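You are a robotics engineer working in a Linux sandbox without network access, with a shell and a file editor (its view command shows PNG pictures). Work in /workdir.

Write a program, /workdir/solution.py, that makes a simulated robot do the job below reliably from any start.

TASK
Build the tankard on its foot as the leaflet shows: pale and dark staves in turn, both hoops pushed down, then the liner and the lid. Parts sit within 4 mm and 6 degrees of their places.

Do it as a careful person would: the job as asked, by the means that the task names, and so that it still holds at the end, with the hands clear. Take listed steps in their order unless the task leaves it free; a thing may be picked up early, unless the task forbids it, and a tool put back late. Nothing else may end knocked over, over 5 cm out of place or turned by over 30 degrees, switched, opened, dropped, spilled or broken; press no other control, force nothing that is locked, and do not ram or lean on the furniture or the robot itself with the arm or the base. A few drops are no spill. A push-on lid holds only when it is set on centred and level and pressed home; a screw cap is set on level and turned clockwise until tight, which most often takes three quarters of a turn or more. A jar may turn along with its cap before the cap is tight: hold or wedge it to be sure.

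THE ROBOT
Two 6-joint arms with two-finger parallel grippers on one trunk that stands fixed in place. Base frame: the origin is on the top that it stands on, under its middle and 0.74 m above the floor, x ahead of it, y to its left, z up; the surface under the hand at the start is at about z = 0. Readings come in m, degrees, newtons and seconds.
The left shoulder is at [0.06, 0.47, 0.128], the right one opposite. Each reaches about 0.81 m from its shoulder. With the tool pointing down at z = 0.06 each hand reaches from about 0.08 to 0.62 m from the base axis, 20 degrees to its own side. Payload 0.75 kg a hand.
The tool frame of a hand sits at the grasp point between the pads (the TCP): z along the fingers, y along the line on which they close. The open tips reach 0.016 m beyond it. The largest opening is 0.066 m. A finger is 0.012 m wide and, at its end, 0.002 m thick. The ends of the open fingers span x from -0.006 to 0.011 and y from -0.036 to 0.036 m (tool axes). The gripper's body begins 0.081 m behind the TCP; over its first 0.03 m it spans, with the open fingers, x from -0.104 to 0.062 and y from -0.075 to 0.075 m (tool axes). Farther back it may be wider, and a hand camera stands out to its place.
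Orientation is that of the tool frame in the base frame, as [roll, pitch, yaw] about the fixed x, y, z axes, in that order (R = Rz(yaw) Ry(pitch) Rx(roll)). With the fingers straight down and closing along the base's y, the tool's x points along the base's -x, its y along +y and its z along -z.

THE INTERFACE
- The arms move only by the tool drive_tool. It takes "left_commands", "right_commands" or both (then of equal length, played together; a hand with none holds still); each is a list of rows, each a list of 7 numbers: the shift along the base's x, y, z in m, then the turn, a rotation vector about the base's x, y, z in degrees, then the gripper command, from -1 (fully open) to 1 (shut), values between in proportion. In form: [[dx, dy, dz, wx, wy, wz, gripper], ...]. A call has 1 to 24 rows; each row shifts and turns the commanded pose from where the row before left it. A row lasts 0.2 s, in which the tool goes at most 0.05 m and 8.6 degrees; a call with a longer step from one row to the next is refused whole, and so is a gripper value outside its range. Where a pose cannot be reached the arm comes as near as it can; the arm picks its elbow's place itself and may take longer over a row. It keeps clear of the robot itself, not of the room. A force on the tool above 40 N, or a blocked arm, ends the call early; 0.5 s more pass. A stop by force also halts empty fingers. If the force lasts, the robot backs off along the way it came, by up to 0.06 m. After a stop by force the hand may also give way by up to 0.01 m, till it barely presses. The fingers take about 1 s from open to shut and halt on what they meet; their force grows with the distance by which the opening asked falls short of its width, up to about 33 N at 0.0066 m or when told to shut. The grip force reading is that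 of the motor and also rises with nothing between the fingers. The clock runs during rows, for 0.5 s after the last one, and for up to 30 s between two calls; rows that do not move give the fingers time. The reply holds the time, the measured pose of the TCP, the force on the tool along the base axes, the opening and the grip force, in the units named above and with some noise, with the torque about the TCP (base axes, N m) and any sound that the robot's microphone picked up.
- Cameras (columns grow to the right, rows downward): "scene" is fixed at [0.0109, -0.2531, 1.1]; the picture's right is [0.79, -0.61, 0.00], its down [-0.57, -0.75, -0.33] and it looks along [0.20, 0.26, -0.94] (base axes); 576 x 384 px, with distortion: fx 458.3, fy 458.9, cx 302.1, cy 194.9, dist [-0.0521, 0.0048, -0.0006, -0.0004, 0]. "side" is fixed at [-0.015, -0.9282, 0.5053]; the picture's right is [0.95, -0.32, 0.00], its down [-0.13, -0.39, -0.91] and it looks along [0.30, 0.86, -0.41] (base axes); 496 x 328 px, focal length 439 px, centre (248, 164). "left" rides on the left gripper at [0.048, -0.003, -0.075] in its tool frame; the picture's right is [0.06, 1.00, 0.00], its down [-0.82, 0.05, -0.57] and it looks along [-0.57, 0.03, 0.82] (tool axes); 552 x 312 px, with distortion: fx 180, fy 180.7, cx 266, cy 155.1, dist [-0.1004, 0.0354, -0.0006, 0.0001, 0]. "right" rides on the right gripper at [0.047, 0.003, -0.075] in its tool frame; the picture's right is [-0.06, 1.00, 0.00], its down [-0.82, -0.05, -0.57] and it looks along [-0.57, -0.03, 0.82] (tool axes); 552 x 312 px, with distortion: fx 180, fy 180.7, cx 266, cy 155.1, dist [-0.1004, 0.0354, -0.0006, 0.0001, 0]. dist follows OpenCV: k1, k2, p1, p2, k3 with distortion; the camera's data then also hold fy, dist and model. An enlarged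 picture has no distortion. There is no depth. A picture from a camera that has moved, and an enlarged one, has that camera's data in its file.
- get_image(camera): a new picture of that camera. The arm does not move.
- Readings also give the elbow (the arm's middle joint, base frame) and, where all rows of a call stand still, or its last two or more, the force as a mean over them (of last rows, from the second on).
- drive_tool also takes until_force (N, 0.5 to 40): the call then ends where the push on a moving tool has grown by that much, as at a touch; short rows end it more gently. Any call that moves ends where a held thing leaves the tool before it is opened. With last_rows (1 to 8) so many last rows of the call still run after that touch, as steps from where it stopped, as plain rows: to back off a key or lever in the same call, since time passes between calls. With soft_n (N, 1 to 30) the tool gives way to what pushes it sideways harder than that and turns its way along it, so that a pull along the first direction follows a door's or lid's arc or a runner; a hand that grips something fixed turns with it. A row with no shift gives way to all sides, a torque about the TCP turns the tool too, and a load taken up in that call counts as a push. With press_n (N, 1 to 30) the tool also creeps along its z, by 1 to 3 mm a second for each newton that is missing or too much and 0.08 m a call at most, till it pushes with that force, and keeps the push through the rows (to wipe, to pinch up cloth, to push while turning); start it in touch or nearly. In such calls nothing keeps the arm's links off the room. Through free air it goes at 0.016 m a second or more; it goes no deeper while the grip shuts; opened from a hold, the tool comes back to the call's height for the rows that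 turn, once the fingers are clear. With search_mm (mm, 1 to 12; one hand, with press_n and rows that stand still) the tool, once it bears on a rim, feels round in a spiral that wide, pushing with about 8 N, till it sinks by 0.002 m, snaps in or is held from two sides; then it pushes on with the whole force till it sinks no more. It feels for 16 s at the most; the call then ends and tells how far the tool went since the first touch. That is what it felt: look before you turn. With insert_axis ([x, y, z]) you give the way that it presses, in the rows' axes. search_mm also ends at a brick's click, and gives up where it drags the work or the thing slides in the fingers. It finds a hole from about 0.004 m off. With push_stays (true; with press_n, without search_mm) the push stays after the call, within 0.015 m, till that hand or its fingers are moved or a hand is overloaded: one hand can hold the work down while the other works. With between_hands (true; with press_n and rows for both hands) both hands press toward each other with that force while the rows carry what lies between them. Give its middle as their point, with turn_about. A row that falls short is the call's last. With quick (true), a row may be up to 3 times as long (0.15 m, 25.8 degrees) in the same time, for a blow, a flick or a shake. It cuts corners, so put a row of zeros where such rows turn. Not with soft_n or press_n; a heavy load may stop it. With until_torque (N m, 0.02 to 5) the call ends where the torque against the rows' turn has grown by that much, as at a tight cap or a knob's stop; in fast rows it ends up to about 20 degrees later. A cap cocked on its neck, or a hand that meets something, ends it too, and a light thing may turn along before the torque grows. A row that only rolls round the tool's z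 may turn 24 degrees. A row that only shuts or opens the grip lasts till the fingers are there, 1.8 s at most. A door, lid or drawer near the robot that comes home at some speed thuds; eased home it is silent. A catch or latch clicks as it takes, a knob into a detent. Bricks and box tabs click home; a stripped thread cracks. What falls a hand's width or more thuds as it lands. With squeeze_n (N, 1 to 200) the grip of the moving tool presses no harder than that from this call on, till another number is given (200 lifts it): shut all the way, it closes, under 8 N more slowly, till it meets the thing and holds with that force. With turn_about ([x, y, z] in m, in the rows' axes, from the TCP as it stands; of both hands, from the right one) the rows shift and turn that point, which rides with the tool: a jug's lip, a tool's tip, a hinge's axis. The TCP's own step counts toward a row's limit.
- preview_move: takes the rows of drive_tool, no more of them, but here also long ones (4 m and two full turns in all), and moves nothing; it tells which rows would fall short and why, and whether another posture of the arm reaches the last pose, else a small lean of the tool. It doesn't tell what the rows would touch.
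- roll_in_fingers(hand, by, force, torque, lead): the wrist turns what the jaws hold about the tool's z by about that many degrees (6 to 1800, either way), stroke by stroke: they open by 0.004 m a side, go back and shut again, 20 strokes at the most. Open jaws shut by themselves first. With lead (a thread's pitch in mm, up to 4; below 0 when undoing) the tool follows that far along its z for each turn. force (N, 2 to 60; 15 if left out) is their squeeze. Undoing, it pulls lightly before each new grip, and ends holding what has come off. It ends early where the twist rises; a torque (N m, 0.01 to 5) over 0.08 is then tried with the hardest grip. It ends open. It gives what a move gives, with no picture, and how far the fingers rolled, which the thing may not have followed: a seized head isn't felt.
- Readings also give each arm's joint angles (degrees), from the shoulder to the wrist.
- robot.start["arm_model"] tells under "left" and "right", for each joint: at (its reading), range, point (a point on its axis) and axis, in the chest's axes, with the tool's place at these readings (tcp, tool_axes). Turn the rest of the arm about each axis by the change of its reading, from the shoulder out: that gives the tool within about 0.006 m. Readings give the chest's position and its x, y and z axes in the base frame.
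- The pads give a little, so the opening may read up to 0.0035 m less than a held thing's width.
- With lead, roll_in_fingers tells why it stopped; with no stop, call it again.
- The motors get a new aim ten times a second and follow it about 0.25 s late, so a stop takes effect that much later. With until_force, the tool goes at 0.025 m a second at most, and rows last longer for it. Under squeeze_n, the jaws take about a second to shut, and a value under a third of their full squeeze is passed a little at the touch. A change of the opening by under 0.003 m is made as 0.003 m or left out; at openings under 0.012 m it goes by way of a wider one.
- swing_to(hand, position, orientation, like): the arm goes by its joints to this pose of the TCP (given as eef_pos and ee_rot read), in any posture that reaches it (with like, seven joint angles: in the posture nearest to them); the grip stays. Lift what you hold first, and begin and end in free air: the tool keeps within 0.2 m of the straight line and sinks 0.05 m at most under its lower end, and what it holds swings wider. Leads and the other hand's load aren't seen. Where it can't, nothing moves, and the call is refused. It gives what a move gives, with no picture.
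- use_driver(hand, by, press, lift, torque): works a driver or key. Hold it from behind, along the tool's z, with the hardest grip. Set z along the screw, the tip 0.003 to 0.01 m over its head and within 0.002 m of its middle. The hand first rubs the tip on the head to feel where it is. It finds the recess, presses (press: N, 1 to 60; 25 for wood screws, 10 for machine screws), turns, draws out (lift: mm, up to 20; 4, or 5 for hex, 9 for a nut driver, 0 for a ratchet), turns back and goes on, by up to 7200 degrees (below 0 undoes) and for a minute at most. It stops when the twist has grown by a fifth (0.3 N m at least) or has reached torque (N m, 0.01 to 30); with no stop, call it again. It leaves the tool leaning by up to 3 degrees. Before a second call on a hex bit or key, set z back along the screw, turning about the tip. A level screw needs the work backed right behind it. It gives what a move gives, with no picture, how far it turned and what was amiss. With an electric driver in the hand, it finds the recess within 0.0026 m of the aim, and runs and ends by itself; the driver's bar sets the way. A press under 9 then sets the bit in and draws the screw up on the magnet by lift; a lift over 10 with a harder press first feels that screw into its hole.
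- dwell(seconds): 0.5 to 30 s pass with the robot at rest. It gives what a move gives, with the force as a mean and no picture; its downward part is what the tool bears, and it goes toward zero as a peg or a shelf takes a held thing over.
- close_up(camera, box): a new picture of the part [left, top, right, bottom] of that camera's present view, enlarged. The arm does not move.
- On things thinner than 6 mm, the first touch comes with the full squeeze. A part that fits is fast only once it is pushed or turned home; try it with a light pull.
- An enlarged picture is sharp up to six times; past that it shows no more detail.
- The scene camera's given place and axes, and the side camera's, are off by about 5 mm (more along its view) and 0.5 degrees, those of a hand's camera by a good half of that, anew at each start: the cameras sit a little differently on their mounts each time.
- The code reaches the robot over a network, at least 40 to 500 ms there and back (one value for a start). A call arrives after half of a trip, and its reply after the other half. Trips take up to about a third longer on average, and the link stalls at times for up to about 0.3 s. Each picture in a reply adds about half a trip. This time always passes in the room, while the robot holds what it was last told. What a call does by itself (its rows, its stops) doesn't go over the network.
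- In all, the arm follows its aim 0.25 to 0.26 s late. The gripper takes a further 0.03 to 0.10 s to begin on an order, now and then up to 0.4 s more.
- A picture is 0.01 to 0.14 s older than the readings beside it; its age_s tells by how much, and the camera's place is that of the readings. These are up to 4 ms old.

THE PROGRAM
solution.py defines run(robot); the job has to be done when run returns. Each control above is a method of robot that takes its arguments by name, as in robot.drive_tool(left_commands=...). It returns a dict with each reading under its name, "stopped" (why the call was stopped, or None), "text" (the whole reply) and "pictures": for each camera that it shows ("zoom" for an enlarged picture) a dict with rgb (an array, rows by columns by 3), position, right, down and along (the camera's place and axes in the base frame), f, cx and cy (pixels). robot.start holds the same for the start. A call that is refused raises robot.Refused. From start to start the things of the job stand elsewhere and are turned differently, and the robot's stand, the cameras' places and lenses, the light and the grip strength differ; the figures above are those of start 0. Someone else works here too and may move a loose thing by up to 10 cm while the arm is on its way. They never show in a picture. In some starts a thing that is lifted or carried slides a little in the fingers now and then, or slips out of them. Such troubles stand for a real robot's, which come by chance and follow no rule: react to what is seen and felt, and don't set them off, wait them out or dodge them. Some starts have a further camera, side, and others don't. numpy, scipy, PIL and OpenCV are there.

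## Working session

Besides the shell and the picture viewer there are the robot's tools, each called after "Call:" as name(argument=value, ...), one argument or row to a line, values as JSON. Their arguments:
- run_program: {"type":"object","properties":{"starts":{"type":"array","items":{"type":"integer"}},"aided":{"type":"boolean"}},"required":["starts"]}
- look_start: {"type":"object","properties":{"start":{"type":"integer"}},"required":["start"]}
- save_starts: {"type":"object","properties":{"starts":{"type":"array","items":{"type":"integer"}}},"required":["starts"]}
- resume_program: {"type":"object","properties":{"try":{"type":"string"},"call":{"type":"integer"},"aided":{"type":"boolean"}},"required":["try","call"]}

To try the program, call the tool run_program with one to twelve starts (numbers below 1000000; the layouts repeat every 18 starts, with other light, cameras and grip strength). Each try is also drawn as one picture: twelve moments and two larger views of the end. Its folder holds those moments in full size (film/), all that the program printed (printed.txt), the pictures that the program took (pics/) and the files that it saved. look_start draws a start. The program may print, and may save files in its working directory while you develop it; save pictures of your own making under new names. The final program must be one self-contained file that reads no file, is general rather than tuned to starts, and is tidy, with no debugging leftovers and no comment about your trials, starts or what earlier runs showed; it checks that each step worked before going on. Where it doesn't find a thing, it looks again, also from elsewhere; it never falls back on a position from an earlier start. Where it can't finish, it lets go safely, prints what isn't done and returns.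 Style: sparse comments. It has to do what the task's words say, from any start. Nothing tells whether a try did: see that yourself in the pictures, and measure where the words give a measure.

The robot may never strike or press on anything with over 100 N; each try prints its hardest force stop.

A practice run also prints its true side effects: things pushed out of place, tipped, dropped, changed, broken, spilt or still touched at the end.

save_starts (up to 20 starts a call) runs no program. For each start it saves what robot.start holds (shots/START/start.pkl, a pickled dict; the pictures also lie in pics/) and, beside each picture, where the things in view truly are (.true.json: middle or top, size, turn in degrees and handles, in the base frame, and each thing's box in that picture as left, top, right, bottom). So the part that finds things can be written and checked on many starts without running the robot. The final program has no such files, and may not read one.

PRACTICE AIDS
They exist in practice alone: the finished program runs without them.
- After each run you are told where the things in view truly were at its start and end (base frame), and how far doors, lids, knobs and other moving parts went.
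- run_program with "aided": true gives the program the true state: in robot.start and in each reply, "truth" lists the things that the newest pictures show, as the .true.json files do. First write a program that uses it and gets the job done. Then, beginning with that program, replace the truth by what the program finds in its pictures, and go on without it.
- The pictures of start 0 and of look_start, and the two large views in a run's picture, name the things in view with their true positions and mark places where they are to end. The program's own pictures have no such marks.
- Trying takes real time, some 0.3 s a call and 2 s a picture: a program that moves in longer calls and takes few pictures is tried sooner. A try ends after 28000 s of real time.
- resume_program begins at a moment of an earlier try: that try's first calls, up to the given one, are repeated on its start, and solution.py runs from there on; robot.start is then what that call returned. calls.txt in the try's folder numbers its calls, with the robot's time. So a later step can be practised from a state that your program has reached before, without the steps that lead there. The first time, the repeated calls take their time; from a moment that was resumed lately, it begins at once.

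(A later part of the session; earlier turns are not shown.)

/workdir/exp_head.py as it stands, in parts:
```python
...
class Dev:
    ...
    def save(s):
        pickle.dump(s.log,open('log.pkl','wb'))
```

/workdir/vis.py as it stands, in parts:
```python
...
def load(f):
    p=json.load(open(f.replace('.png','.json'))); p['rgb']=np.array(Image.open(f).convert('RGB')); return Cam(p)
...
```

```bash
cd /workdir && cat src/e_bench.py src/f_staves.py lib.py
```

```text
# --------------------------------------------------------------- the bench

class Ground:
    """Heights of what stands about, grown by a margin. Each block is (points round its outline, top)."""
    CELL, LOW, SIZE = 0.002, np.array([-0.6, -0.7]), (560, 700)

    def __init__(self, blocks, margin):
        self.heights = np.zeros(self.SIZE, np.float32)
        for outline, top in sorted(blocks, key=lambda block: block[1]):
            cells = np.round((np.asarray(outline)[:, :2] - self.LOW) / self.CELL).astype(np.int32)
            cv2.fillConvexPoly(self.heights, cv2.convexHull(cells[:, ::-1].copy()), float(top))
        # Beside a block the ground falls away steeply, so depth also tells how near its side a point is.
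        self.near = [self.heights]
        for k in range(round(margin / self.CELL)):
            shape = cv2.MORPH_CROSS if k % 2 == 0 else cv2.MORPH_RECT
            self.near.append(cv2.dilate(self.near[-1], cv2.getStructuringElement(shape, (3, 3))))
        self.near, self.margin = np.stack(self.near, -1), margin

    def depth(self, P):
        """How far each point is inside the margin; more than the margin means a touch."""
        i, j = np.moveaxis(np.round((P[..., :2] - self.LOW) / self.CELL).clip(0, np.array(self.SIZE) - 1).astype(int), -1, 0)
        z = P[..., 2]
        out = np.zeros(z.shape, np.float32)
        close = self.near[i, j, -1] + self.margin > z
        under = self.near[i[close], j[close]] - z[close][:, None]
        aside = self.CELL * np.arange(self.near.shape[-1])
        out[close] = self.margin - np.maximum(aside, -under).min(1) + 0.3 * np.maximum(under[:, 0], 0)
        return out


def rectangle(x0, x1, y0, y1):
    return np.array([[x0, y0], [x1, y0], [x1, y1], [x0, y1]])


def disc(middle, r):
    return np.asarray(middle)[:2] + circle(r, 0, 16)[:, :2]


class Bench:
    """What is known of the things on the bench."""

    def __init__(self, jig):
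        self.jig = jig
        self.racked = {(side, k): rack_place(side, k) for side in (1, -1) for k in range(6)}
        self.standing = {}

    def staves(self):
        return list(self.racked.values()) + list(self.standing.values())

    def solids(self, but=None):
        return [solid(T, STAVE_CORE) for T in self.staves() if T is not but]

    def marks(self, solids):
        """The fixed edges that a camera can see past these further solids."""
        solids = solids + self.solids()

        def model(eye):
            staves = [placed(T, stave_edges(apply(inv(T), eye))[::3]) for T in self.racked.values()]
            edges = np.vstack([jig_edges(eye)] + [e[e[:, 2] > RACK_TOP + 0.002] for e in staves])
            return edges[~hidden(edges[:, :3], eye, solids)]
        return model

    def ground(self, margin=0.012, but=None):
        blocks = [(disc([0, 0], FOOT_RADIUS), BOSS_TOP), (rectangle(-0.07, 0.07, -0.07, 0.07), PLATE_TOP),
                  (disc(inv(self.jig)[:3, 3], 0.07), 1.2), (rectangle(0.19, 0.5, -0.7, 0.7), 0.45)]
        blocks += [(rectangle(-0.14, 0.15, y - 0.018, y + 0.018), RACK_TOP) for y in (RACK_Y, -RACK_Y)]
        blocks += [(rectangle(*r), 0.13) for r in ((-0.6, -0.17, -0.7, 0.7), (-0.6, 0.5, 0.2, 0.7), (-0.6, 0.5, -0.7, -0.2))]
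        blocks += [(apply(T, STAVE_CORE), T[2, 3] + STAVE_LENGTH) for T in self.staves() if T is not but]
        return Ground(blocks, margin)


# -------------------------------------------------------------- the staves

SHUT_TIP_Z, STAVE_BITE = 0.019, 0.018
STAVE_POINTS = between(STAVE_CORE, [(0, 4), (1, 2), (5, 9), (6, 7)], 8)
STAVE_FOOT = np.array([0.0065, 0.0, 0.0])
# The far half first. The row grows at both ends, so that the hand can lean to the free side.
ORDER = (30, 60, 90, 0, 330, 300, 270, 240, 210, 180, 120, 150)


def stave_grasp(facing, tilt):
    """The tool in a stave's frame, with a finger on each face; it leans to the camera's side."""
    R = rz(facing * np.pi / 2) @ DOWN @ ry(-rad(tilt))
    tips = [0.0045, facing * 0.002 * tilt / 30, STAVE_LENGTH - STAVE_BITE]
    return pose(tips - R @ [TIP_X, 0, SHUT_TIP_Z], R)


class Job:
    def __init__(self, robot):
        self.robot = robot
        self.arms = {1: Arm(robot, "left"), -1: Arm(robot, "right")}
        jig, score = find_jig(View(robot.start["pictures"]["scene"]))
        self.bench = Bench(jig)
        for arm in self.arms.values():
            arm.jig = jig
        self.out = None

    def sign(self, arm):
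        return 1 if arm.side == "left" else -1

    def park(self, arm):
        arm.travel(pose([-0.1, 0.33 * self.sign(arm), 0.22], DOWN), self.bench.ground())

    def use(self, arm):
        """Only one arm at a time comes near the foot."""
        if self.out not in (None, arm):
            self.park(self.out)
        self.out = arm

    def fix(self, arm, views=(), solids=()):
        view = arm.look()
        before = arm.tool()
        fit = arm.locate([view, *views], self.bench.marks(arm.fingers() + list(solids)))
        note('fix', arm.side, fit and (fit.count, round(fit.share, 2)), twist_of(inv(before) @ arm.tool()) * [1e3, 1e3, 1e3, 57, 57, 57])
        return fit

    def calibrate(self):
        for side, arm in self.arms.items():
            arm.seat_camera()
            arm.go(raised(arm.tool(), 0.015), pose([-0.1, 0.33 * side, 0.24], DOWN))
        for side, arm in self.arms.items():
            self.use(arm)
            for x, y, z, yaw, tilt in ((-0.06, 0.13, 0.21, 0, 0), (-0.03, 0.1, 0.2, -60, 0), (-0.1, 0.1, 0.19, -10, 20),
                                       (-0.02, 0.06, 0.17, -130, 5), (-0.04, 0.02, 0.16, -50, 25)):
                T = pose([x, y * side, z], rz(rad(yaw * side)) @ DOWN @ ry(-rad(tilt)))
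                if arm.joints_for(T)[1] > 0:
                    arm.travel(T, self.bench.ground(0.02))
                    self.fix(arm)

    # -- one stave

    def see_stave(self, arm, T, spread, solids):
        """Fits a stave that is thought to be at T; gives the fit, in the camera's frame, and the picture."""
        seen = inv(arm.camera()) @ T
        view = arm.zoom(apply(seen, STAVE_POINTS))
        solids = [planes @ T for planes in solids + arm.fingers()]

        def model(eye):
            edges = stave_edges(eye)
            return edges[~hidden(edges[:, :3], eye, solids)]
        fit = search([view], model, seen, spread)
        note('stave', fit.count, round(fit.share, 2), fit.x * [1e3, 1e3, 1e3, 57, 57, 57])
        keep('stave', view, T=fit.T, E=model(inv(fit.T)[:3, 3]), cam=arm.camera(), truth=getattr(REC, 'truth', None) if 'truth' in REC.__dict__ else None)
        return fit, view

    def choose_grasp(self, arm, source, angle):
        slot, choices = slot_place(angle), []
        for facing, tilt in itertools.product((1, -1), range(0, 31, 5)):
            crowded = (angle + 30 * facing) % 360 in self.bench.standing
            grasp = stave_grasp(facing, tilt)
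            spare = min(arm.joints_for(T @ grasp)[1] for T in (source, raised(source, 0.035), slot, raised(slot, 0.025)))
            if spare > 0.004 and not (crowded and tilt > 10):
                choices.append((tilt + 15 * crowded * (1 + tilt / 5) - 1500 * min(spare, 0.025), facing, tilt, spare))
        note('grasp', arm.side, angle, min(choices) if choices else None)
        return stave_grasp(*min(choices)[1:3]) if choices else None

    def pick_stave(self, arm, source, grasp):
        T = source @ grasp
        arm.set_grip(0.03)
        back = unit(UP - T[:3, 2]) * 0.035
        arm.travel(moved(T, back), self.bench.ground())
        self.fix(arm)
        arm.go(moved(T, back / 5), step=0.015)
        arm.settle(T, back / 5, (TIP_X, 0, SHUT_TIP_Z), 0.0012)
        arm.set_grip(0, wait=4)
        note('width', arm.width * 1e3)
        held = inv(arm.camera()) @ source
        arm.go(raised(arm.tool(), 0.034), step=0.01, gently=True)
        return held

    def place_stave(self, arm, held, angle):
        slot = slot_place(angle)
        outward, along = slot[:3, 0], slot[:3, 1]
        free = sum(s for s in (1, -1) if (angle + 30 * s) % 360 not in self.bench.standing)
        spread = spread_of([0.0015, 0.002, 0.002], [3, 1, 1.5], [0.0045, 0, 0.11])

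        def tool_for(T):
            return T @ inv(held) @ inv(arm.seat())

        def sunk():
            return BOSS_TOP - apply(arm.camera() @ held, STAVE_FOOT)[2]

        hover = raised(slot, BOSS_TOP + 0.004 - GROOVE_FLOOR)
        wait = moved(hover, UP * 0.012 + outward * 0.012 + along * free * 0.016)
        arm.travel(tool_for(wait), self.bench.ground(), [apply(arm.seat() @ held, STAVE_POINTS)], speed=0.7)
        for attempt in range(5):
            fit, view = self.see_stave(arm, arm.camera() @ held, spread, self.bench.solids())
            held = fit.T
            self.fix(arm, [view], [solid(arm.camera() @ held, STAVE_CORE)])
            point = apply(arm.seat() @ held, STAVE_FOOT)
            back = UP * 0.005 + outward * 0.003 + along * free * 0.002
            arm.go(tool_for(moved(hover, back)), step=0.01)
            arm.settle(tool_for(hover), back, point, 0.0007, 8)
            arm.go(raised(arm.tool(), -0.006 + sunk()), step=0.003, rest=2)
            note('entry', sunk() * 1e3, apply(inv(slot) @ arm.camera() @ held, STAVE_FOOT) * 1e3, arm.force)
            if sunk() > 0.003:
                break
            arm.go(tool_for(wait), step=0.01, gently=True)
        for _ in range(3):
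            arm.go(tool_for(raised(slot, -0.004 * _)), step=0.004, rest=2)
            note('seat', twist_of(inv(slot) @ arm.camera() @ held) * [1e3, 1e3, 1e3, 57, 57, 57], arm.force)
        arm.go(raised(arm.tool(), 0.001), gently=True)
        arm.set_grip(0.024, wait=3)
        T = arm.tool()
        arm.go(moved(T, unit(UP - T[:3, 2]) * 0.035), step=0.012, gently=True)
        fit, view = self.see_stave(arm, slot, spread_of(0.0015, 1.5), self.bench.solids())
        self.bench.standing[angle] = slot
import glob,pickle,sys
exec(''.join(open(f).read() for f in sorted(glob.glob('/workdir/src/*.py'))))
from PIL import Image
np.set_printoptions(precision=2,suppress=True,linewidth=200)
class Fake:
    def __init__(s,n): s.start=pickle.load(open(f'/workdir/shots/{n}/start.pkl','rb'))
def view_of(e):
    v=View.__new__(View); v.__dict__.update(e['view']); v.rgb=v.rgb.astype(np.float32); return v
def logof(run): return pickle.load(open(glob.glob(f'/workdir/runs/{run}*/log.pkl')[0],'rb'))
def mont(ims,n,out='/workdir/v/a.png'):
    w=max(i.shape[1] for i in ims);h=max(i.shape[0] for i in ims)
    W=np.zeros((h*((len(ims)+n-1)//n),w*n,3),np.uint8)
    for k,i in enumerate(ims): W[h*(k//n):h*(k//n)+i.shape[0],w*(k%n):w*(k%n)+i.shape[1]]=np.clip(i if i.ndim==3 else i[...,None],0,255)
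    Image.fromarray(W).save(out)
def draw(v,T=None,P=None,k=1,im=None,col=(255,255,0)):
    if im is None: im=cv2.resize(v.rgb.astype(np.uint8),None,fx=k,fy=k,interpolation=cv2.INTER_CUBIC)
    if T is not None:
        X=apply(T,P[:,:3])
        for u in v.pixels(X)[v.shows(X,0)]:
            x,y=np.round((u+.5)*k-.5).astype(int); im[y:y+1+(k>1.5),x:x+1+(k>1.5)]=col
    return im
def note(*a): pass
def keep(*a,**k): pass
```

View /workdir/start0/pics/000_scene.png

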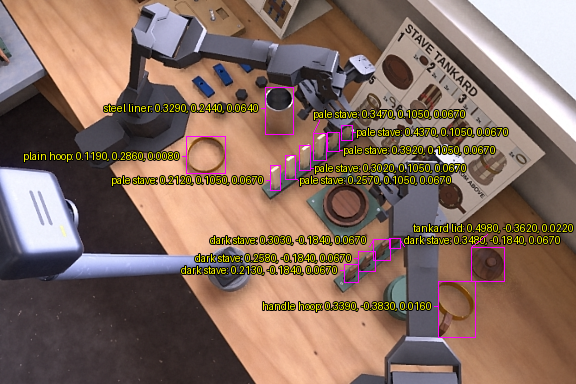

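```bash
cd /workdir && ls runs/012_start0 runs/012_start0/film runs/012_start0/pics | head -80; cat runs/012_start0/log.txt; cat runs/012_start0/calls.txt | tail -5; cat shots/0/pics/000_scene.true.json | head -c 5000
```

```text
runs/012_start0:
calls.txt
film
film.png
log.pkl
log.txt
pics
printed.txt
solution.py

runs/012_start0/film:
00_0s.png
01_12s.png
02_35s.png
03_50s.png
04_70s.png
05_81s.png
06_99s.png
07_113s.png
08_134s.png
09_150s.png
10_179s.png
11_193s.png

runs/012_start0/pics:
000_left.json
000_left.png
000_right.json
000_right.png
000_scene.json
000_scene.png
000_side.json
000_side.png
001_left.json
001_left.png
003_right.json
003_right.png
007_left.json
007_left.png
010_left.json
010_left.png
012_left.json
012_left.png
015_left.json
015_left.png
017_left.json
017_left.png
021_right.json
021_right.png
024_right.json
024_right.png
026_right.json
026_right.png
029_right.json
029_right.png
031_right.json
031_right.png
035_right.json
035_right.png
044_zoom.json
044_zoom.png
045_right.json
045_right.png
067_zoom.json
067_zoom.png
075_left.json
075_left.png
082_zoom.json
082_zoom.png
083_left.json
083_left.png
097_zoom.json
097_zoom.png
103_right.json
103_right.png
112_zoom.json
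112_zoom.png
113_right.json
113_right.png
132_zoom.json
[6] fix left (491, 0.75) [ 1.02  3.29  1.03 -1.19  0.16  1.88]
[8] fix left (559, 0.78) [ 0.2  -0.68  0.2  -0.07 -0.2   0.15]
[10] fix left (474, 0.79) [-0.02  0.3   0.42 -0.04  0.07 -0.08]
[12] fix left (440, 0.84) [-0.42 -0.24 -0.02  0.15  0.04 -0.06]
[14] fix left (397, 0.75) [-0.27  0.16 -0.28 -0.02 -0.03  0.  ]
[17] fix right (512, 0.72) [ 6.23  1.02 -0.06  1.19 -1.11 -1.72]
[19] fix right (570, 0.79) [ 0.85 -0.98  0.12  0.02 -0.11 -0.05]
[21] fix right (495, 0.85) [-0.28  0.67  0.2   0.13 -0.03  0.03]
[23] fix right (448, 0.88) [ 0.23  0.12  0.13 -0.1  -0.03 -0.02]
[25] fix right (413, 0.77) [-0.12 -0.08  0.19  0.05  0.06 -0.03]
[25] grasp right 30 (np.float64(-31.947437697796012), 1, 5, np.float64(0.02463162513186401))
[28] fix right (417, 0.81) [ 0.21  0.02 -0.49 -0.04  0.07  0.08]
[30] settle [-0.01  0.68  0.1 ] [-0.01  0.03 -0.05  0.09 -0.09  0.09]
[31] width 7.70
[35] stave 120 0.89 [-0.97 -0.93 -0.32 -1.07  0.14  0.42]
[36] fix right (366, 0.82) [ 0.29 -0.33  0.65 -0.02 -0.09  0.03]
[38] settle [-0.62 -1.72 -4.45] [-0.04  0.57 -0.18 -0.02  0.3   0.16]
[39] settle [-0.15 -0.56 -5.25] [-0.01  0.4   0.29 -0.02 -0.31  0.15]
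[40] settle [0.78 0.06 3.1 ] [ 0.12 -0.29 -0.09 -0.3   0.08 -0.07]
[41] settle [ 0.2  -0.71 -4.73] [ 0.05  0.49  0.02 -0.18 -0.1   0.24]
[42] settle [-0.12  1.37  4.14] [-0.14 -0.54  0.2   0.39 -0.19 -0.35]
[43] settle [ 0.37 -0.72 -0.52] [ 0.06  0.28 -0.42 -0.23  0.37 -0.06]
[44] settle [-0.15  0.09 -3.93] [ 0.1   0.2   0.38 -0.15 -0.44  0.31]
[45] settle [ 0.3  -0.13 -1.54] [-0.03  0.2  -0.07 -0.   -0.   -0.18]
[46] entry 5.74 [ 6.51 -0.66  6.36] [13.3 18.1  5.4]
[47] seat [-0.8  -1.13 -2.09 -0.28  0.31 -0.04] [14.9 19.8  3.9]
[48] seat [ 0.11 -0.4  -4.52 -0.17  0.07 -0.07] [13.4 18.9  3.9]
[49] seat [ 1.31  0.91 -4.57  0.27 -0.64  0.29] [4.4 6.9 2.2]
[53] stave 103 0.75 [ 0.16  0.41 -3.42  0.33 -0.05  0.29]
[55] grasp left 60 (np.float64(-12.78765913480001), 1, 0, np.float64(0.008525106089866674))
[59] fix left (192, 0.83) [ 0.02 -0.4   0.13  0.02  0.08 -0.06]
[61] settle [ 0.33  0.44 -0.83] [ 0.12  0.04  0.11 -0.09 -0.08  0.22]
[62] width 7.70
[65] stave 112 0.90 [-0.12  0.23  0.17 -0.03  0.27 -0.16]
[66] fix left (467, 0.79) [-0.15 -0.04  0.21 -0.02  0.01  0.01]
[68] settle [ 1.56 -1.39  0.04] [-0.1   0.53 -0.99  0.28  0.31 -0.29]
[69] settle [ 0.39 -0.5   0.53] [-0.07 -0.11  0.1   0.13 -0.17 -0.14]
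[70] entry 14.64 [ 6.22  0.39 -2.54] [ 15.9 -27.6   5.3]
[71] seat [-0.21  0.25 -2.08  0.31 -0.26  0.01] [ 13.6 -24.9   4. ]
[72] seat [-0.27 -0.4  -3.97 -0.13  0.01  0.01] [ 12.8 -25.2   7.9]
[73] seat [-0.13 -1.56 -4.16 -0.49  0.2   0.04] [ 11.6 -21.5   9.3]
[77] stave 66 0.69 [ 0.66 -1.24 -4.3  -0.15  0.03  1.44]
[79] grasp right 90 (np.float64(-30.21719395318373), 1, 0, np.float64(0.020144795968789153))
[82] fix right (402, 0.8) [-0.05 -0.12  0.15  0.08 -0.11 -0.11]
[84] settle [-0.41 -0.67 -0.87] [-0.06  0.04  0.12  0.1   0.02 -0.17]
[85] width 7.70
[89] stave 94 0.78 [ 0.28  0.22 -0.13 -0.02  0.18 -0.09]
[90] fix right (498, 0.89) [-0.24  0.69 -1.06  0.02  0.08  0.08]
[92] settle [ 2.31 -1.15 -4.16] [-0.06  0.04  0.72 -0.35 -0.69  0.32]
[93] settle [-2.74 -0.23 -6.65] [ 0.03  0.33  0.67  0.35 -0.45 -0.35]
[94] settle [ 0.52 -1.33 -1.89] [-0.02  0.32 -0.2  -0.16  0.25  0.16]
[95] settle [0.83 0.72 3.66] [ 0.11 -0.54  0.27 -0.25 -0.26 -0.28]
[96] settle [-2.87  0.08 -1.88] [-0.02  0.63 -0.77  0.49  0.73  0.45]
[97] settle [2.15 1.37 3.29] [ 0.1  -0.44  0.18 -0.39 -0.42 -0.04]
[98] settle [-1.72 -1.05 -1.85] [-0.05  0.31 -0.2   0.26  0.4  -0.23]
[99] settle [0.91 0.06 1.92] [ 0.02  0.22 -0.77 -0.17  0.54 -0.16]
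[100] entry 12.08 [ 5.17 -0.44  0.02] [12.8 24.3  4.7]
[101] seat [-1.18 -0.45  0.36  0.04  0.36 -0.01] [ 8.3 16.3  2.5]
[102] seat [ 0.22 -1.28 -3.53 -0.01 -0.36 -0.22] [11.1 20.5  6.3]
[103] seat [ 1.09 -1.75 -3.77 -0.5  -0.38 -0.25] [ 5.   5.6 13.4]
[107] stave 68 0.71 [-1.38 -2.51 -0.9  -0.03 -0.13  0.35]
105 185.2 s drive_tool
106 186.6 s drive_tool
107 186.7 s close_up
108 192.2 s drive_tool
109 193.3 s drive_tool
{"time_s": 0.0, "things": [{"name": "pale stave", "centre": [0.212, 0.105, 0.067], "size": [0.024, 0.013, 0.125], "yaw": -180.0, "tilt": 0, "foot_top_z": [0.004, 0.129], "box": [270, 165, 280, 190]}, {"name": "pale stave", "centre": [0.257, 0.105, 0.067], "size": [0.024, 0.013, 0.125], "yaw": -180.0, "tilt": 0, "foot_top_z": [0.004, 0.129], "box": [285, 155, 295, 179]}, {"name": "pale stave", "centre": [0.302, 0.105, 0.067], "size": [0.024, 0.013, 0.125], "yaw": -180.0, "tilt": 0, "foot_top_z": [0.004, 0.129], "box": [299, 145, 310, 170]}, {"name": "pale stave", "centre": [0.347, 0.105, 0.067], "size": [0.024, 0.013, 0.125], "yaw": -180.0, "tilt": 0, "foot_top_z": [0.004, 0.129], "box": [313, 133, 326, 160]}, {"name": "pale stave", "centre": [0.392, 0.105, 0.067], "size": [0.024, 0.013, 0.125], "yaw": -180.0, "tilt": 0, "foot_top_z": [0.004, 0.129], "box": [327, 132, 339, 151]}, {"name": "pale stave", "centre": [0.437, 0.105, 0.067], "size": [0.024, 0.013, 0.125], "yaw": -180.0, "tilt": 0, "foot_top_z": [0.004, 0.129], "box": [341, 125, 352, 140]}, {"name": "dark stave", "centre": [0.213, -0.184, 0.067], "size": [0.024, 0.013, 0.125], "yaw": 0.0, "tilt": 0, "foot_top_z": [0.004, 0.129], "box": [344, 264, 358, 282]}, {"name": "dark stave", "centre": [0.258, -0.184, 0.067], "size": [0.024, 0.013, 0.125], "yaw": 0.0, "tilt": 0, "foot_top_z": [0.004, 0.129],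 "box": [358, 251, 375, 271]}, {"name": "dark stave", "centre": [0.303, -0.184, 0.067], "size": [0.024, 0.013, 0.125], "yaw": 0.0, "tilt": 0, "foot_top_z": [0.004, 0.129], "box": [373, 239, 390, 260]}, {"name": "dark stave", "centre": [0.348, -0.184, 0.067], "size": [0.024, 0.013, 0.125], "yaw": 0.0, "tilt": 0, "foot_top_z": [0.004, 0.129], "box": [389, 238, 400, 248]}, {"name": "dark stave", "centre": [0.393, -0.184, 0.067], "size": [0.024, 0.013, 0.125], "yaw": 0.0, "tilt": 0, "foot_top_z": [0.004, 0.129]}, {"name": "dark stave", "centre": [0.438, -0.184, 0.067], "size": [0.024, 0.013, 0.125], "yaw": 0.0, "tilt": 0, "foot_top_z": [0.004, 0.129]}, {"name": "plain hoop", "centre": [0.119, 0.286, 0.008], "size": [0.099, 0.099, 0.016], "yaw": 166.0, "tilt": 0, "foot_top_z": [0.0, 0.016], "box": [186, 136, 225, 173]}, {"name": "handle hoop", "centre": [0.339, -0.383, 0.016], "size": [0.137, 0.095, 0.07], "yaw": -160.0, "tilt": 28, "foot_top_z": [-0.047, 0.079], "box": [438, 281, 475, 337]}, {"name": "steel liner", "centre": [0.329, 0.244, 0.064], "size": [0.068, 0.067, 0.127], "yaw": 71.0, "tilt": 0, "foot_top_z": [0.0, 0.127], "box": [265, 87, 293, 134]}, {"name": "tankard lid", "centre": [0.498, -0.362, 0.022], "size": [0.078, 0.078, 0.043], "yaw": -164.0, "tilt": 0, "foot_top_z": [0.0, 0.043], "box": [471, 247, 504, 281]}]}
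```

```bash
cd /workdir && ls runs/002_start0/pics runs/003_start8/pics v | grep png | tr '\n' ' '; cat runs/002_start0/solution.py | head -60; cat runs/012_start0/printed.txt | head -20; cat runs/012_start0/calls.txt | head -12
```

```text
000_left.png 000_right.png 000_scene.png 000_side.png 002_scene.png 003_zoom.png 004_zoom.png 005_zoom.png 006_zoom.png 007_zoom.png 008_zoom.png 009_zoom.png 010_zoom.png 011_zoom.png 012_zoom.png 013_zoom.png 014_zoom.png 015_zoom.png 016_zoom.png 017_zoom.png 000_left.png 000_right.png 000_scene.png 000_side.png 002_scene.png 003_zoom.png 004_zoom.png 005_zoom.png 006_zoom.png 007_zoom.png 008_zoom.png 009_zoom.png 010_zoom.png 011_zoom.png a.png b.png sc0.png sc1.png sc2.png import numpy as np
from PIL import Image
def run(robot):
    print([a for a in dir(robot) if not a.startswith('_')])
    print(robot.start.get('truth'))
    r=robot.drive_tool(left_commands=[[-0.01,0.03,0.01,0,0,0,-1]]*8,right_commands=[[-0.01,-0.03,0.01,0,0,0,-1]]*8)
    print(r['text']); print(list(r), list(r['pictures']))
    r=robot.get_image(camera='scene')
    print(r['text']); print(list(r), list(r['pictures']))
    for b in ([370,10,560,140],[400,20,496,84],[440,50,536,114],[460,100,556,164],[340,70,436,134],[380,110,476,174],[420,150,516,214],[300,170,396,234],[260,130,356,194],[330,220,426,284],[400,260,496,340]):
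        r=robot.close_up(camera='scene',box=b)
        p=r['pictures']['zoom']; print(p['rgb'].shape,{k:v for k,v in p.items() if k!='rgb'})
    print(r['text'])
    for b in ([220,160,320,230],[290,220,390,290],[300,60,450,220],[200,100,300,170]):
        r=robot.close_up(camera='side',box=b)
1 0.7 s get_image
2 3.1 s drive_tool
3 3.2 s get_image
4 5.7 s drive_tool
5 8.1 s drive_tool
6 8.2 s get_image
7 12.0 s drive_tool
8 12.1 s get_image
9 15.5 s drive_tool
10 15.6 s get_image
11 21.1 s drive_tool
12 21.2 s get_image
```

View /workdir/runs/012_start0/film.png

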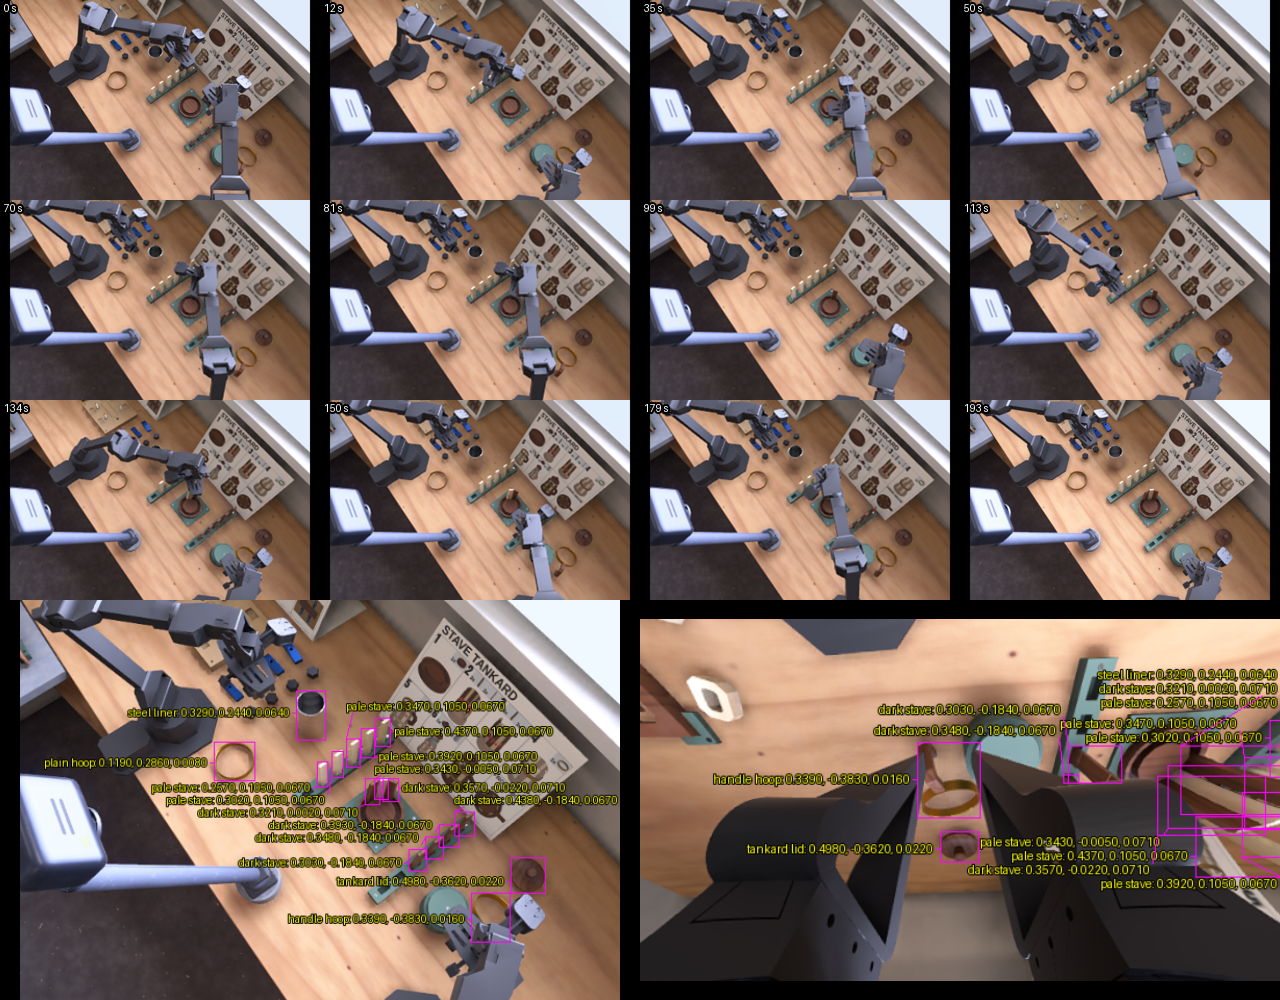

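```bash
cd /workdir && python3 -c "
from PIL import Image
ims=[Image.open(f'runs/002_start0/pics/{i:03d}_zoom.png') for i in (3,4,5,6,7,8,9,13)]
print([i.size for i in ims])
w,h=ims[0].size
W=Image.new('RGB',(w*3,h*3))
for k,i in enumerate(ims): W.paste(i,(w*(k%3),h*(k//3)))
W.save('v/a.png')"
```

```text
[(576, 384), (576, 384), (576, 384), (576, 384), (576, 384), (576, 384), (576, 384), (576, 384)]
```

View /workdir/v/a.png

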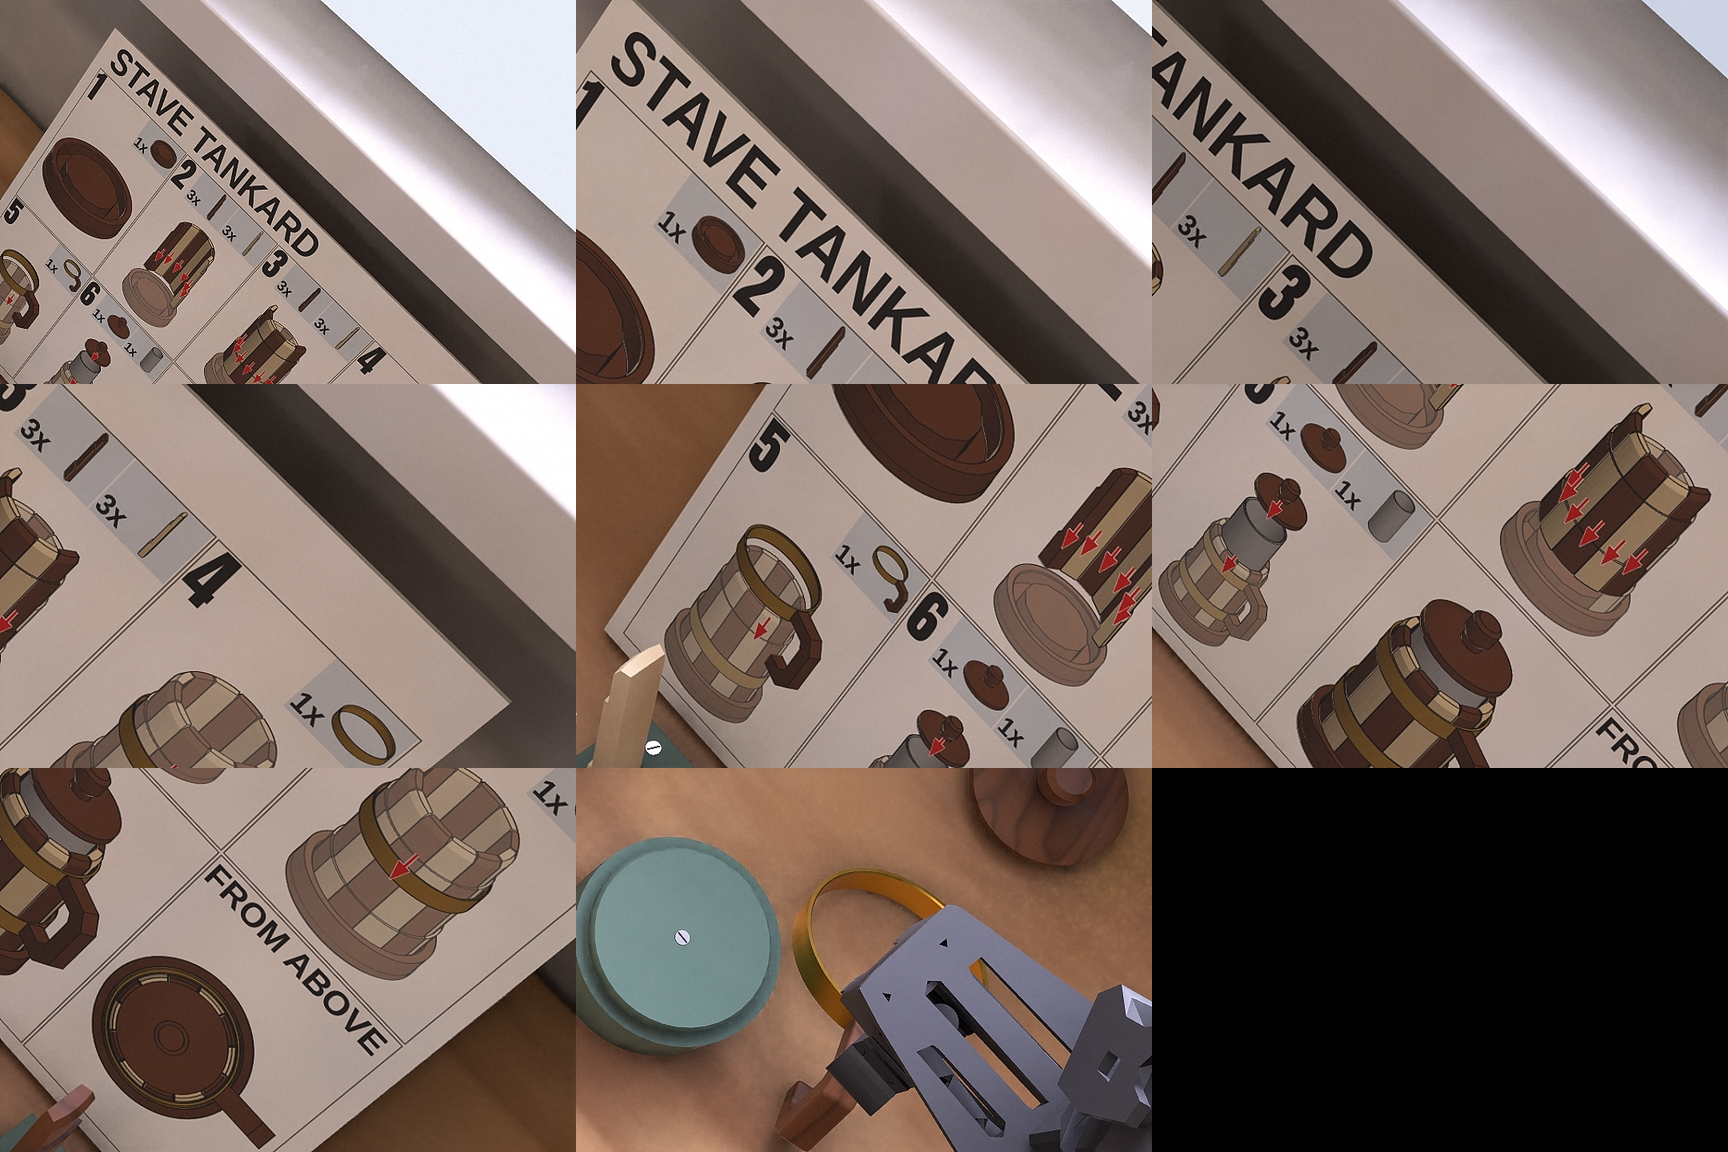

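```bash
cd /workdir && cat e2.py e3.py; ls runs/008_start16 runs/009_start16 runs/010_start16; head -c 5000 runs/008_start16/log.txt
```

```text
def main(robot):
    out=[]
    L=Arm(robot,'left'); J,_=find_jig(View(robot.start['pictures']['scene'])); L.jig=J
    R=Arm(robot,'right'); R.jig=J; R.go(pose([-0.08,-0.3,0.22],DOWN))
    def rec(tag):
        r=REC.last; out.append((tag,r['t'],L.aim(),L.q.copy(),L.force.copy(),np.array(r['left_moment']),L.command.copy(),L.told.copy(),L.stopped))
    amp=rad(np.array([.35,1.3,.7,.45,.5,.45]))
    for k,T in enumerate((pose([-0.07,0.14,0.2],DOWN),pose([0.0,0.0,0.14],rz(rad(-40))@DOWN@ry(rad(-20))))):
        L.go(T); rec('go'); c=L.aim().copy(); c=L.q+L.lead.mean(0)
        wave=np.r_[np.arange(0,1.01,.125),np.arange(.875,-1.01,-.125),np.arange(-.875,1.01,.125)]
        for s in wave:
            L.send(L.rows_to(L.forward(c+s*amp*[1,1,-1,1,1,1]))+L.still(1)); rec(f'w{k}')
        for _ in range(4): L.send(L.still(5)); rec(f's{k}')
    # stiffness: press shut fingers on the bench beside the plate
    L.set_grip(0,wait=5)
    T=pose([-0.12,0.06,0.03],DOWN); L.go(raised(T,0.15),T); rec('go')
    for i in range(30):
        L.send(L.rows_to(raised(L.command,-0.002))+L.still(2)); rec('p')
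        if L.force[2]>28 or L.stopped: break
    for i in range(12):
        L.send(L.rows_to(raised(L.command,0.004))+L.still(2)); rec('u')
    pickle.dump(out,open('db.pkl','wb'))

def main(robot):
    out=[]
    L=Arm(robot,'left'); J,_=find_jig(View(robot.start['pictures']['scene'])); L.jig=J
    R=Arm(robot,'right'); R.jig=J; R.go(pose([-0.08,-0.3,0.22],DOWN))
    def rec(tag,g):
        r=REC.last; out.append((tag,r['t'],g.copy(),L.q.copy()))
    rng=np.random.default_rng(0)
    lead=rad(np.array([[0.13,-0.3,0.1,0.12,0.22,0.15],[-0.13,-2.3,-0.7,-0.12,-0.22,-0.15]]))
    mid=lead.mean(0)
    T=pose([0.03,-0.03,0.16],rz(rad(-40))@DOWN@ry(rad(-20)))
    L.go(T); g0=L.joints_for(T)[0]
    for name,amp,nout,nback,centre in (('A',.5,2,1,0),('B',1.0,2,2,0),('C',.3,2,1,0),('D',.5,2,1,1),('E',.6,2,3,0),('F',1.0,2,1,1)):
      for sg in (np.array([1,-1,1,1,-1,1]),np.array([-1,-1,-1,-1,1,-1])):
        for i in range(6):
            g=g0+rad(rng.normal(0,.15,6))
            away=np.where(sg>0,lead[0],lead[1]); home=np.where(sg>0,lead[1],lead[0])
            b=g+sg*rad(amp)
            rows=L.rows_to(L.forward(b+away))+L.still(nout-1)
            if nback>1: rows+=L.rows_to(L.forward(b+home))
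            for s in np.arange(1,nback+1)/nback: rows+=L.rows_to(L.forward(b+s*(g-b)+home))
            rows+=L.still(1)
            if centre: rows+=L.still(1)+L.rows_to(L.forward(g+mid))
            L.send(rows); rec((name,sg[0],'m'),g)
        L.send(L.still(8)); rec((name,sg[0],'s'),g)
    pickle.dump(out,open('db.pkl','wb'))
runs/008_start16:
calls.txt
film
film.png
log.pkl
log.txt
pics
printed.txt
solution.py

runs/009_start16:
calls.txt
db.pkl
film
film.png
log.pkl
log.txt
pics
printed.txt
solution.py

runs/010_start16:
calls.txt
db.pkl
film
film.png
log.pkl
log.txt
pics
printed.txt
solution.py
Traceback (most recent call last):
  File "solution.py", line 626, in run
    try: main(REC)
         ~~~~^^^^^
  File "solution.py", line 583, in main
    L.go(T); rec('go'); c=L.aim().copy(); c=L.q+L.lead.mean(0)
    ~~~~^^^
  File "solution.py", line 566, in go
    raise Trouble(f"the {self.side} arm cannot reach")
<run_path>.Trouble: the left arm cannot reach
```

```bash
cd /workdir && python3 - <<'E'
import pickle,numpy as np
import matplotlib
E
python3 - <<'E'
import pickle,numpy as np
np.set_printoptions(precision=2,suppress=True,linewidth=200)
d=pickle.load(open('/workdir/runs/009_start16/db.pkl','rb'))
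for k in range(len(d)):
    if d[k][0] in('w1','s1'):
        print(d[k][0],round(d[k][1],1),'lead',np.degrees(d[k][2]-d[k][3]),'dq',np.degrees(d[k][3]-d[k-1][3]))
d=pickle.load(open('/workdir/runs/010_start16/db.pkl','rb'))
import collections
g=collections.defaultdict(list)
for tag,t,a,b in d: g[tag].append(np.degrees(b-a))
for k,v in g.items():
    if k[2]=='m': print(k[:2],'mean',np.mean(v,0),'sd',np.std(v,0))
E
```

```text
w1 54.3 lead [ 0.03 -1.18 -0.08  0.06 -0.22  0.03] dq [ 0.   -0.01 -0.2  -0.02  0.23  0.02]
w1 55.3 lead [ 0.09 -1.   -0.16  0.09 -0.14  0.1 ] dq [-0.01 -0.01 -0.01  0.02 -0.02 -0.01]
w1 56.2 lead [ 0.13 -0.87 -0.19  0.15 -0.1   0.15] dq [ 0.01  0.03 -0.05 -0.    0.02  0.  ]
w1 57.2 lead [ 0.15 -0.73 -0.28  0.22 -0.06  0.24] dq [ 0.02  0.02 -0.01 -0.02  0.02 -0.04]
w1 58.2 lead [ 0.18 -0.55 -0.41 -0.07  0.    0.26] dq [ 0.01 -0.02  0.05  0.34  0.01  0.03]
w1 59.2 lead [ 0.22 -0.4  -0.51 -0.01  0.07  0.32] dq [ 0.    0.02  0.01 -0.   -0.01 -0.  ]
w1 60.2 lead [ 0.21 -0.27 -0.58  0.05  0.27  0.4 ] dq [ 0.06  0.04 -0.02 -0.   -0.14 -0.02]
w1 61.2 lead [ 0.24 -0.43 -0.65  0.05  0.31  0.39] dq [ 0.01  0.31 -0.01  0.06  0.03  0.06]
w1 62.2 lead [ 0.19 -0.24 -0.79  0.08  0.36  0.41] dq [ 0.09 -0.02  0.05  0.02  0.01  0.04]
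w1 63.1 lead [ 0.12 -0.51 -0.65  0.06  0.32  0.34] dq [ 0.02  0.1  -0.05 -0.03 -0.02  0.01]
w1 64.1 lead [ 0.08 -0.69 -0.51 -0.03  0.14  0.29] dq [-0.01  0.02 -0.05  0.03  0.12 -0.01]
w1 65.1 lead [ 0.03 -0.85 -0.42 -0.05  0.1   0.22] dq [ 0.01 -0.01 -0.01 -0.03 -0.02  0.01]
w1 66.1 lead [-0.   -1.03 -0.3  -0.14 -0.04  0.17] dq [-0.01  0.02 -0.03  0.04  0.07 -0.01]
w1 67.1 lead [-0.06 -1.2  -0.16  0.12 -0.21  0.1 ] dq [ 0.01  0.01 -0.05 -0.32  0.11  0.02]
w1 68.1 lead [-0.09 -1.36 -0.04  0.06 -0.38  0.04] dq [-0.01  0.   -0.03  0.01  0.11 -0.  ]
w1 69.1 lead [-0.14 -1.51  0.02  0.02 -0.35  0.03] dq [ 0.   -0.02  0.03 -0.02 -0.09 -0.04]
w1 70.0 lead [-0.14 -1.68  0.1  -0.06 -0.41  0.05] dq [-0.04  0.01  0.01  0.03  0.   -0.08]
w1 71.0 lead [-0.18 -1.84  0.2  -0.1  -0.5  -0.01] dq [-0.    0.   -0.01 -0.02  0.03  0.  ]
w1 72.0 lead [-0.16 -2.02 -0.21 -0.13  0.09  0.2 ] dq [-0.06  0.01  0.5  -0.02 -0.66 -0.27]
w1 73.0 lead [-0.2  -2.16 -0.14 -0.18  0.01  0.15] dq [-0.01 -0.02  0.02 -0.    0.02 -0.  ]
w1 74.0 lead [-0.12 -2.26 -0.07 -0.21 -0.18  0.09] dq [-0.12 -0.06  0.01 -0.03  0.14  0.  ]
w1 75.0 lead [ 0.   -2.39  0.05 -0.27 -0.42  0.16] dq [-0.17 -0.03 -0.03  0.01  0.17 -0.13]
w1 76.0 lead [-0.01 -2.54  0.05 -0.13 -0.2   0.09] dq [-0.04 -0.01  0.09 -0.2  -0.28  0.01]
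w1 77.0 lead [-0.05 -2.67  0.02 -0.14 -0.18  0.08] dq [ 0.   -0.04  0.11 -0.04 -0.09 -0.05]
w1 78.0 lead [-0.09 -2.81  0.09 -0.2  -0.26  0.02] dq [-0.01 -0.02  0.02 -0.    0.02 -0.  ]
w1 78.9 lead [-0.04 -2.6  -0.13 -0.13 -0.15  0.14] dq [-0.01 -0.05  0.14 -0.01 -0.05 -0.06]
w1 79.9 lead [ 0.01 -2.41 -0.23 -0.1  -0.07  0.2 ] dq [-0.01 -0.02  0.01  0.02 -0.01 -0.01]
w1 80.9 lead [ 0.05 -2.2  -0.37 -0.03 -0.26  0.26] dq [ 0.   -0.05  0.05 -0.01  0.25  0.  ]
w1 81.9 lead [ 0.09 -2.01 -0.44  0.02 -0.18  0.3 ] dq [ 0.01 -0.03 -0.02  0.   -0.01  0.01]
w1 82.9 lead [ 0.17 -1.84 -0.52  0.06 -0.09  0.38] dq [-0.03 -0.   -0.    0.02 -0.03 -0.02]
w1 83.9 lead [ 0.17 -1.67 -0.62  0.14  0.14  0.36] dq [ 0.04 -0.01  0.01 -0.02 -0.17  0.07]
w1 84.8 lead [ 0.15 -1.52 -0.67  0.17  0.25  0.39] dq [ 0.07  0.01 -0.04  0.02 -0.05  0.03]
w1 85.8 lead [ 0.2  -1.33 -0.36  0.15 -0.24  0.38] dq [-0.01 -0.02 -0.4   0.08  0.55  0.07]
w1 86.8 lead [ 0.18 -1.16 -0.43  0.19 -0.17  0.41] dq [ 0.06 -0.01 -0.01  0.01  0.    0.03]
w1 87.8 lead [ 0.12 -1.05 -0.44  0.23 -0.08  0.36] dq [ 0.1   0.06 -0.08  0.01 -0.03  0.1 ]
w1 88.8 lead [ 0.06 -0.86 -0.52  0.31  0.03  0.36] dq [ 0.1  -0.02 -0.01 -0.02 -0.05  0.06]
w1 89.8 lead [ 0.1  -0.71 -0.63 -0.19  0.16  0.38] dq [ 0.01  0.    0.02  0.56 -0.06  0.04]
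w1 90.8 lead [ 0.14 -0.55 -0.7  -0.13  0.22  0.48] dq [-0.    0.01 -0.02 -0.    0.   -0.05]
w1 91.8 lead [ 0.14 -0.42 -0.73 -0.03  0.26  0.51] dq [ 0.04  0.04 -0.05 -0.05  0.02  0.03]
w1 92.8 lead [ 0.2  -0.62 -0.23 -0.01 -0.25  0.55] dq [-0.01  0.36 -0.59  0.04  0.58  0.01]
w1 93.7 lead [ 0.22 -0.49 -0.3   0.06 -0.2   0.6 ] dq [ 0.02  0.03 -0.02 -0.02  0.01  0.01]
s1 95.4 lead [ 0.19 -0.51 -0.35  0.06 -0.22  0.59] dq [0.03 0.02 0.05 0.   0.02 0.01]
s1 97.0 lead [ 0.18 -0.54 -0.38  0.06 -0.2   0.59] dq [ 0.01  0.03  0.03  0.   -0.02  0.  ]
s1 98.6 lead [ 0.2  -0.54 -0.46 -0.01 -0.15  0.62] dq [-0.02  0.    0.08  0.06 -0.05 -0.03]
s1 100.2 lead [ 0.18 -0.57 -0.49  0.01 -0.14  0.61] dq [ 0.02  0.03  0.03 -0.01 -0.01  0.01]
('A', np.int64(1)) mean [-0.05  0.45 -0.25  0.06  0.18 -0.02] sd [0.07 0.18 0.55 0.13 0.3  0.2 ]
('A', np.int64(-1)) mean [ 0.09 -0.12  0.56 -0.11 -0.17  0.08] sd [0.11 0.24 0.59 0.14 0.29 0.19]
('B', np.int64(1)) mean [-0.02  0.28 -0.47  0.11  0.33  0.07] sd [0.04 0.17 0.34 0.08 0.22 0.04]
('B', np.int64(-1)) mean [ 0.01  0.1   0.15 -0.08  0.03 -0.  ] sd [0.07 0.26 0.5  0.12 0.37 0.16]
('C', np.int64(1)) mean [-0.    0.56 -0.5  -0.03  0.27  0.03] sd [0.1  0.16 0.35 0.06 0.21 0.15]
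('C', np.int64(-1)) mean [-0.02  0.28  0.59 -0.02 -0.25 -0.03] sd [0.08 0.32 0.5  0.12 0.23 0.17]
('D', np.int64(1)) mean [ 0.04  0.28 -0.38 -0.07  0.34  0.05] sd [0.06 0.13 0.56 0.08 0.34 0.06]
('D', np.int64(-1)) mean [-0.02  0.77 -0.73 -0.04  0.51  0.02] sd [0.07 0.28 0.62 0.08 0.36 0.14]
('E', np.int64(1)) mean [ 0.08  0.38 -0.33 -0.01  0.1   0.08] sd [0.07 0.13 0.25 0.07 0.15 0.12]
('E', np.int64(-1)) mean [ 0.04  0.19  0.24 -0.13 -0.08  0.02] sd [0.08 0.12 0.27 0.18 0.19 0.13]
('F', np.int64(1)) mean [ 0.05 -0.1   0.17 -0.09  0.05  0.04] sd [0.05 0.27 0.57 0.05 0.28 0.15]
('F', np.int64(-1)) mean [-0.02  0.41 -0.57 -0.12  0.41  0.08] sd [0.05 0.14 0.2  0.05 0.13 0.06]Traceback (most recent call last):
  File "<stdin>", line 2, in <module>
ModuleNotFoundError: No module named 'matplotlib'
```

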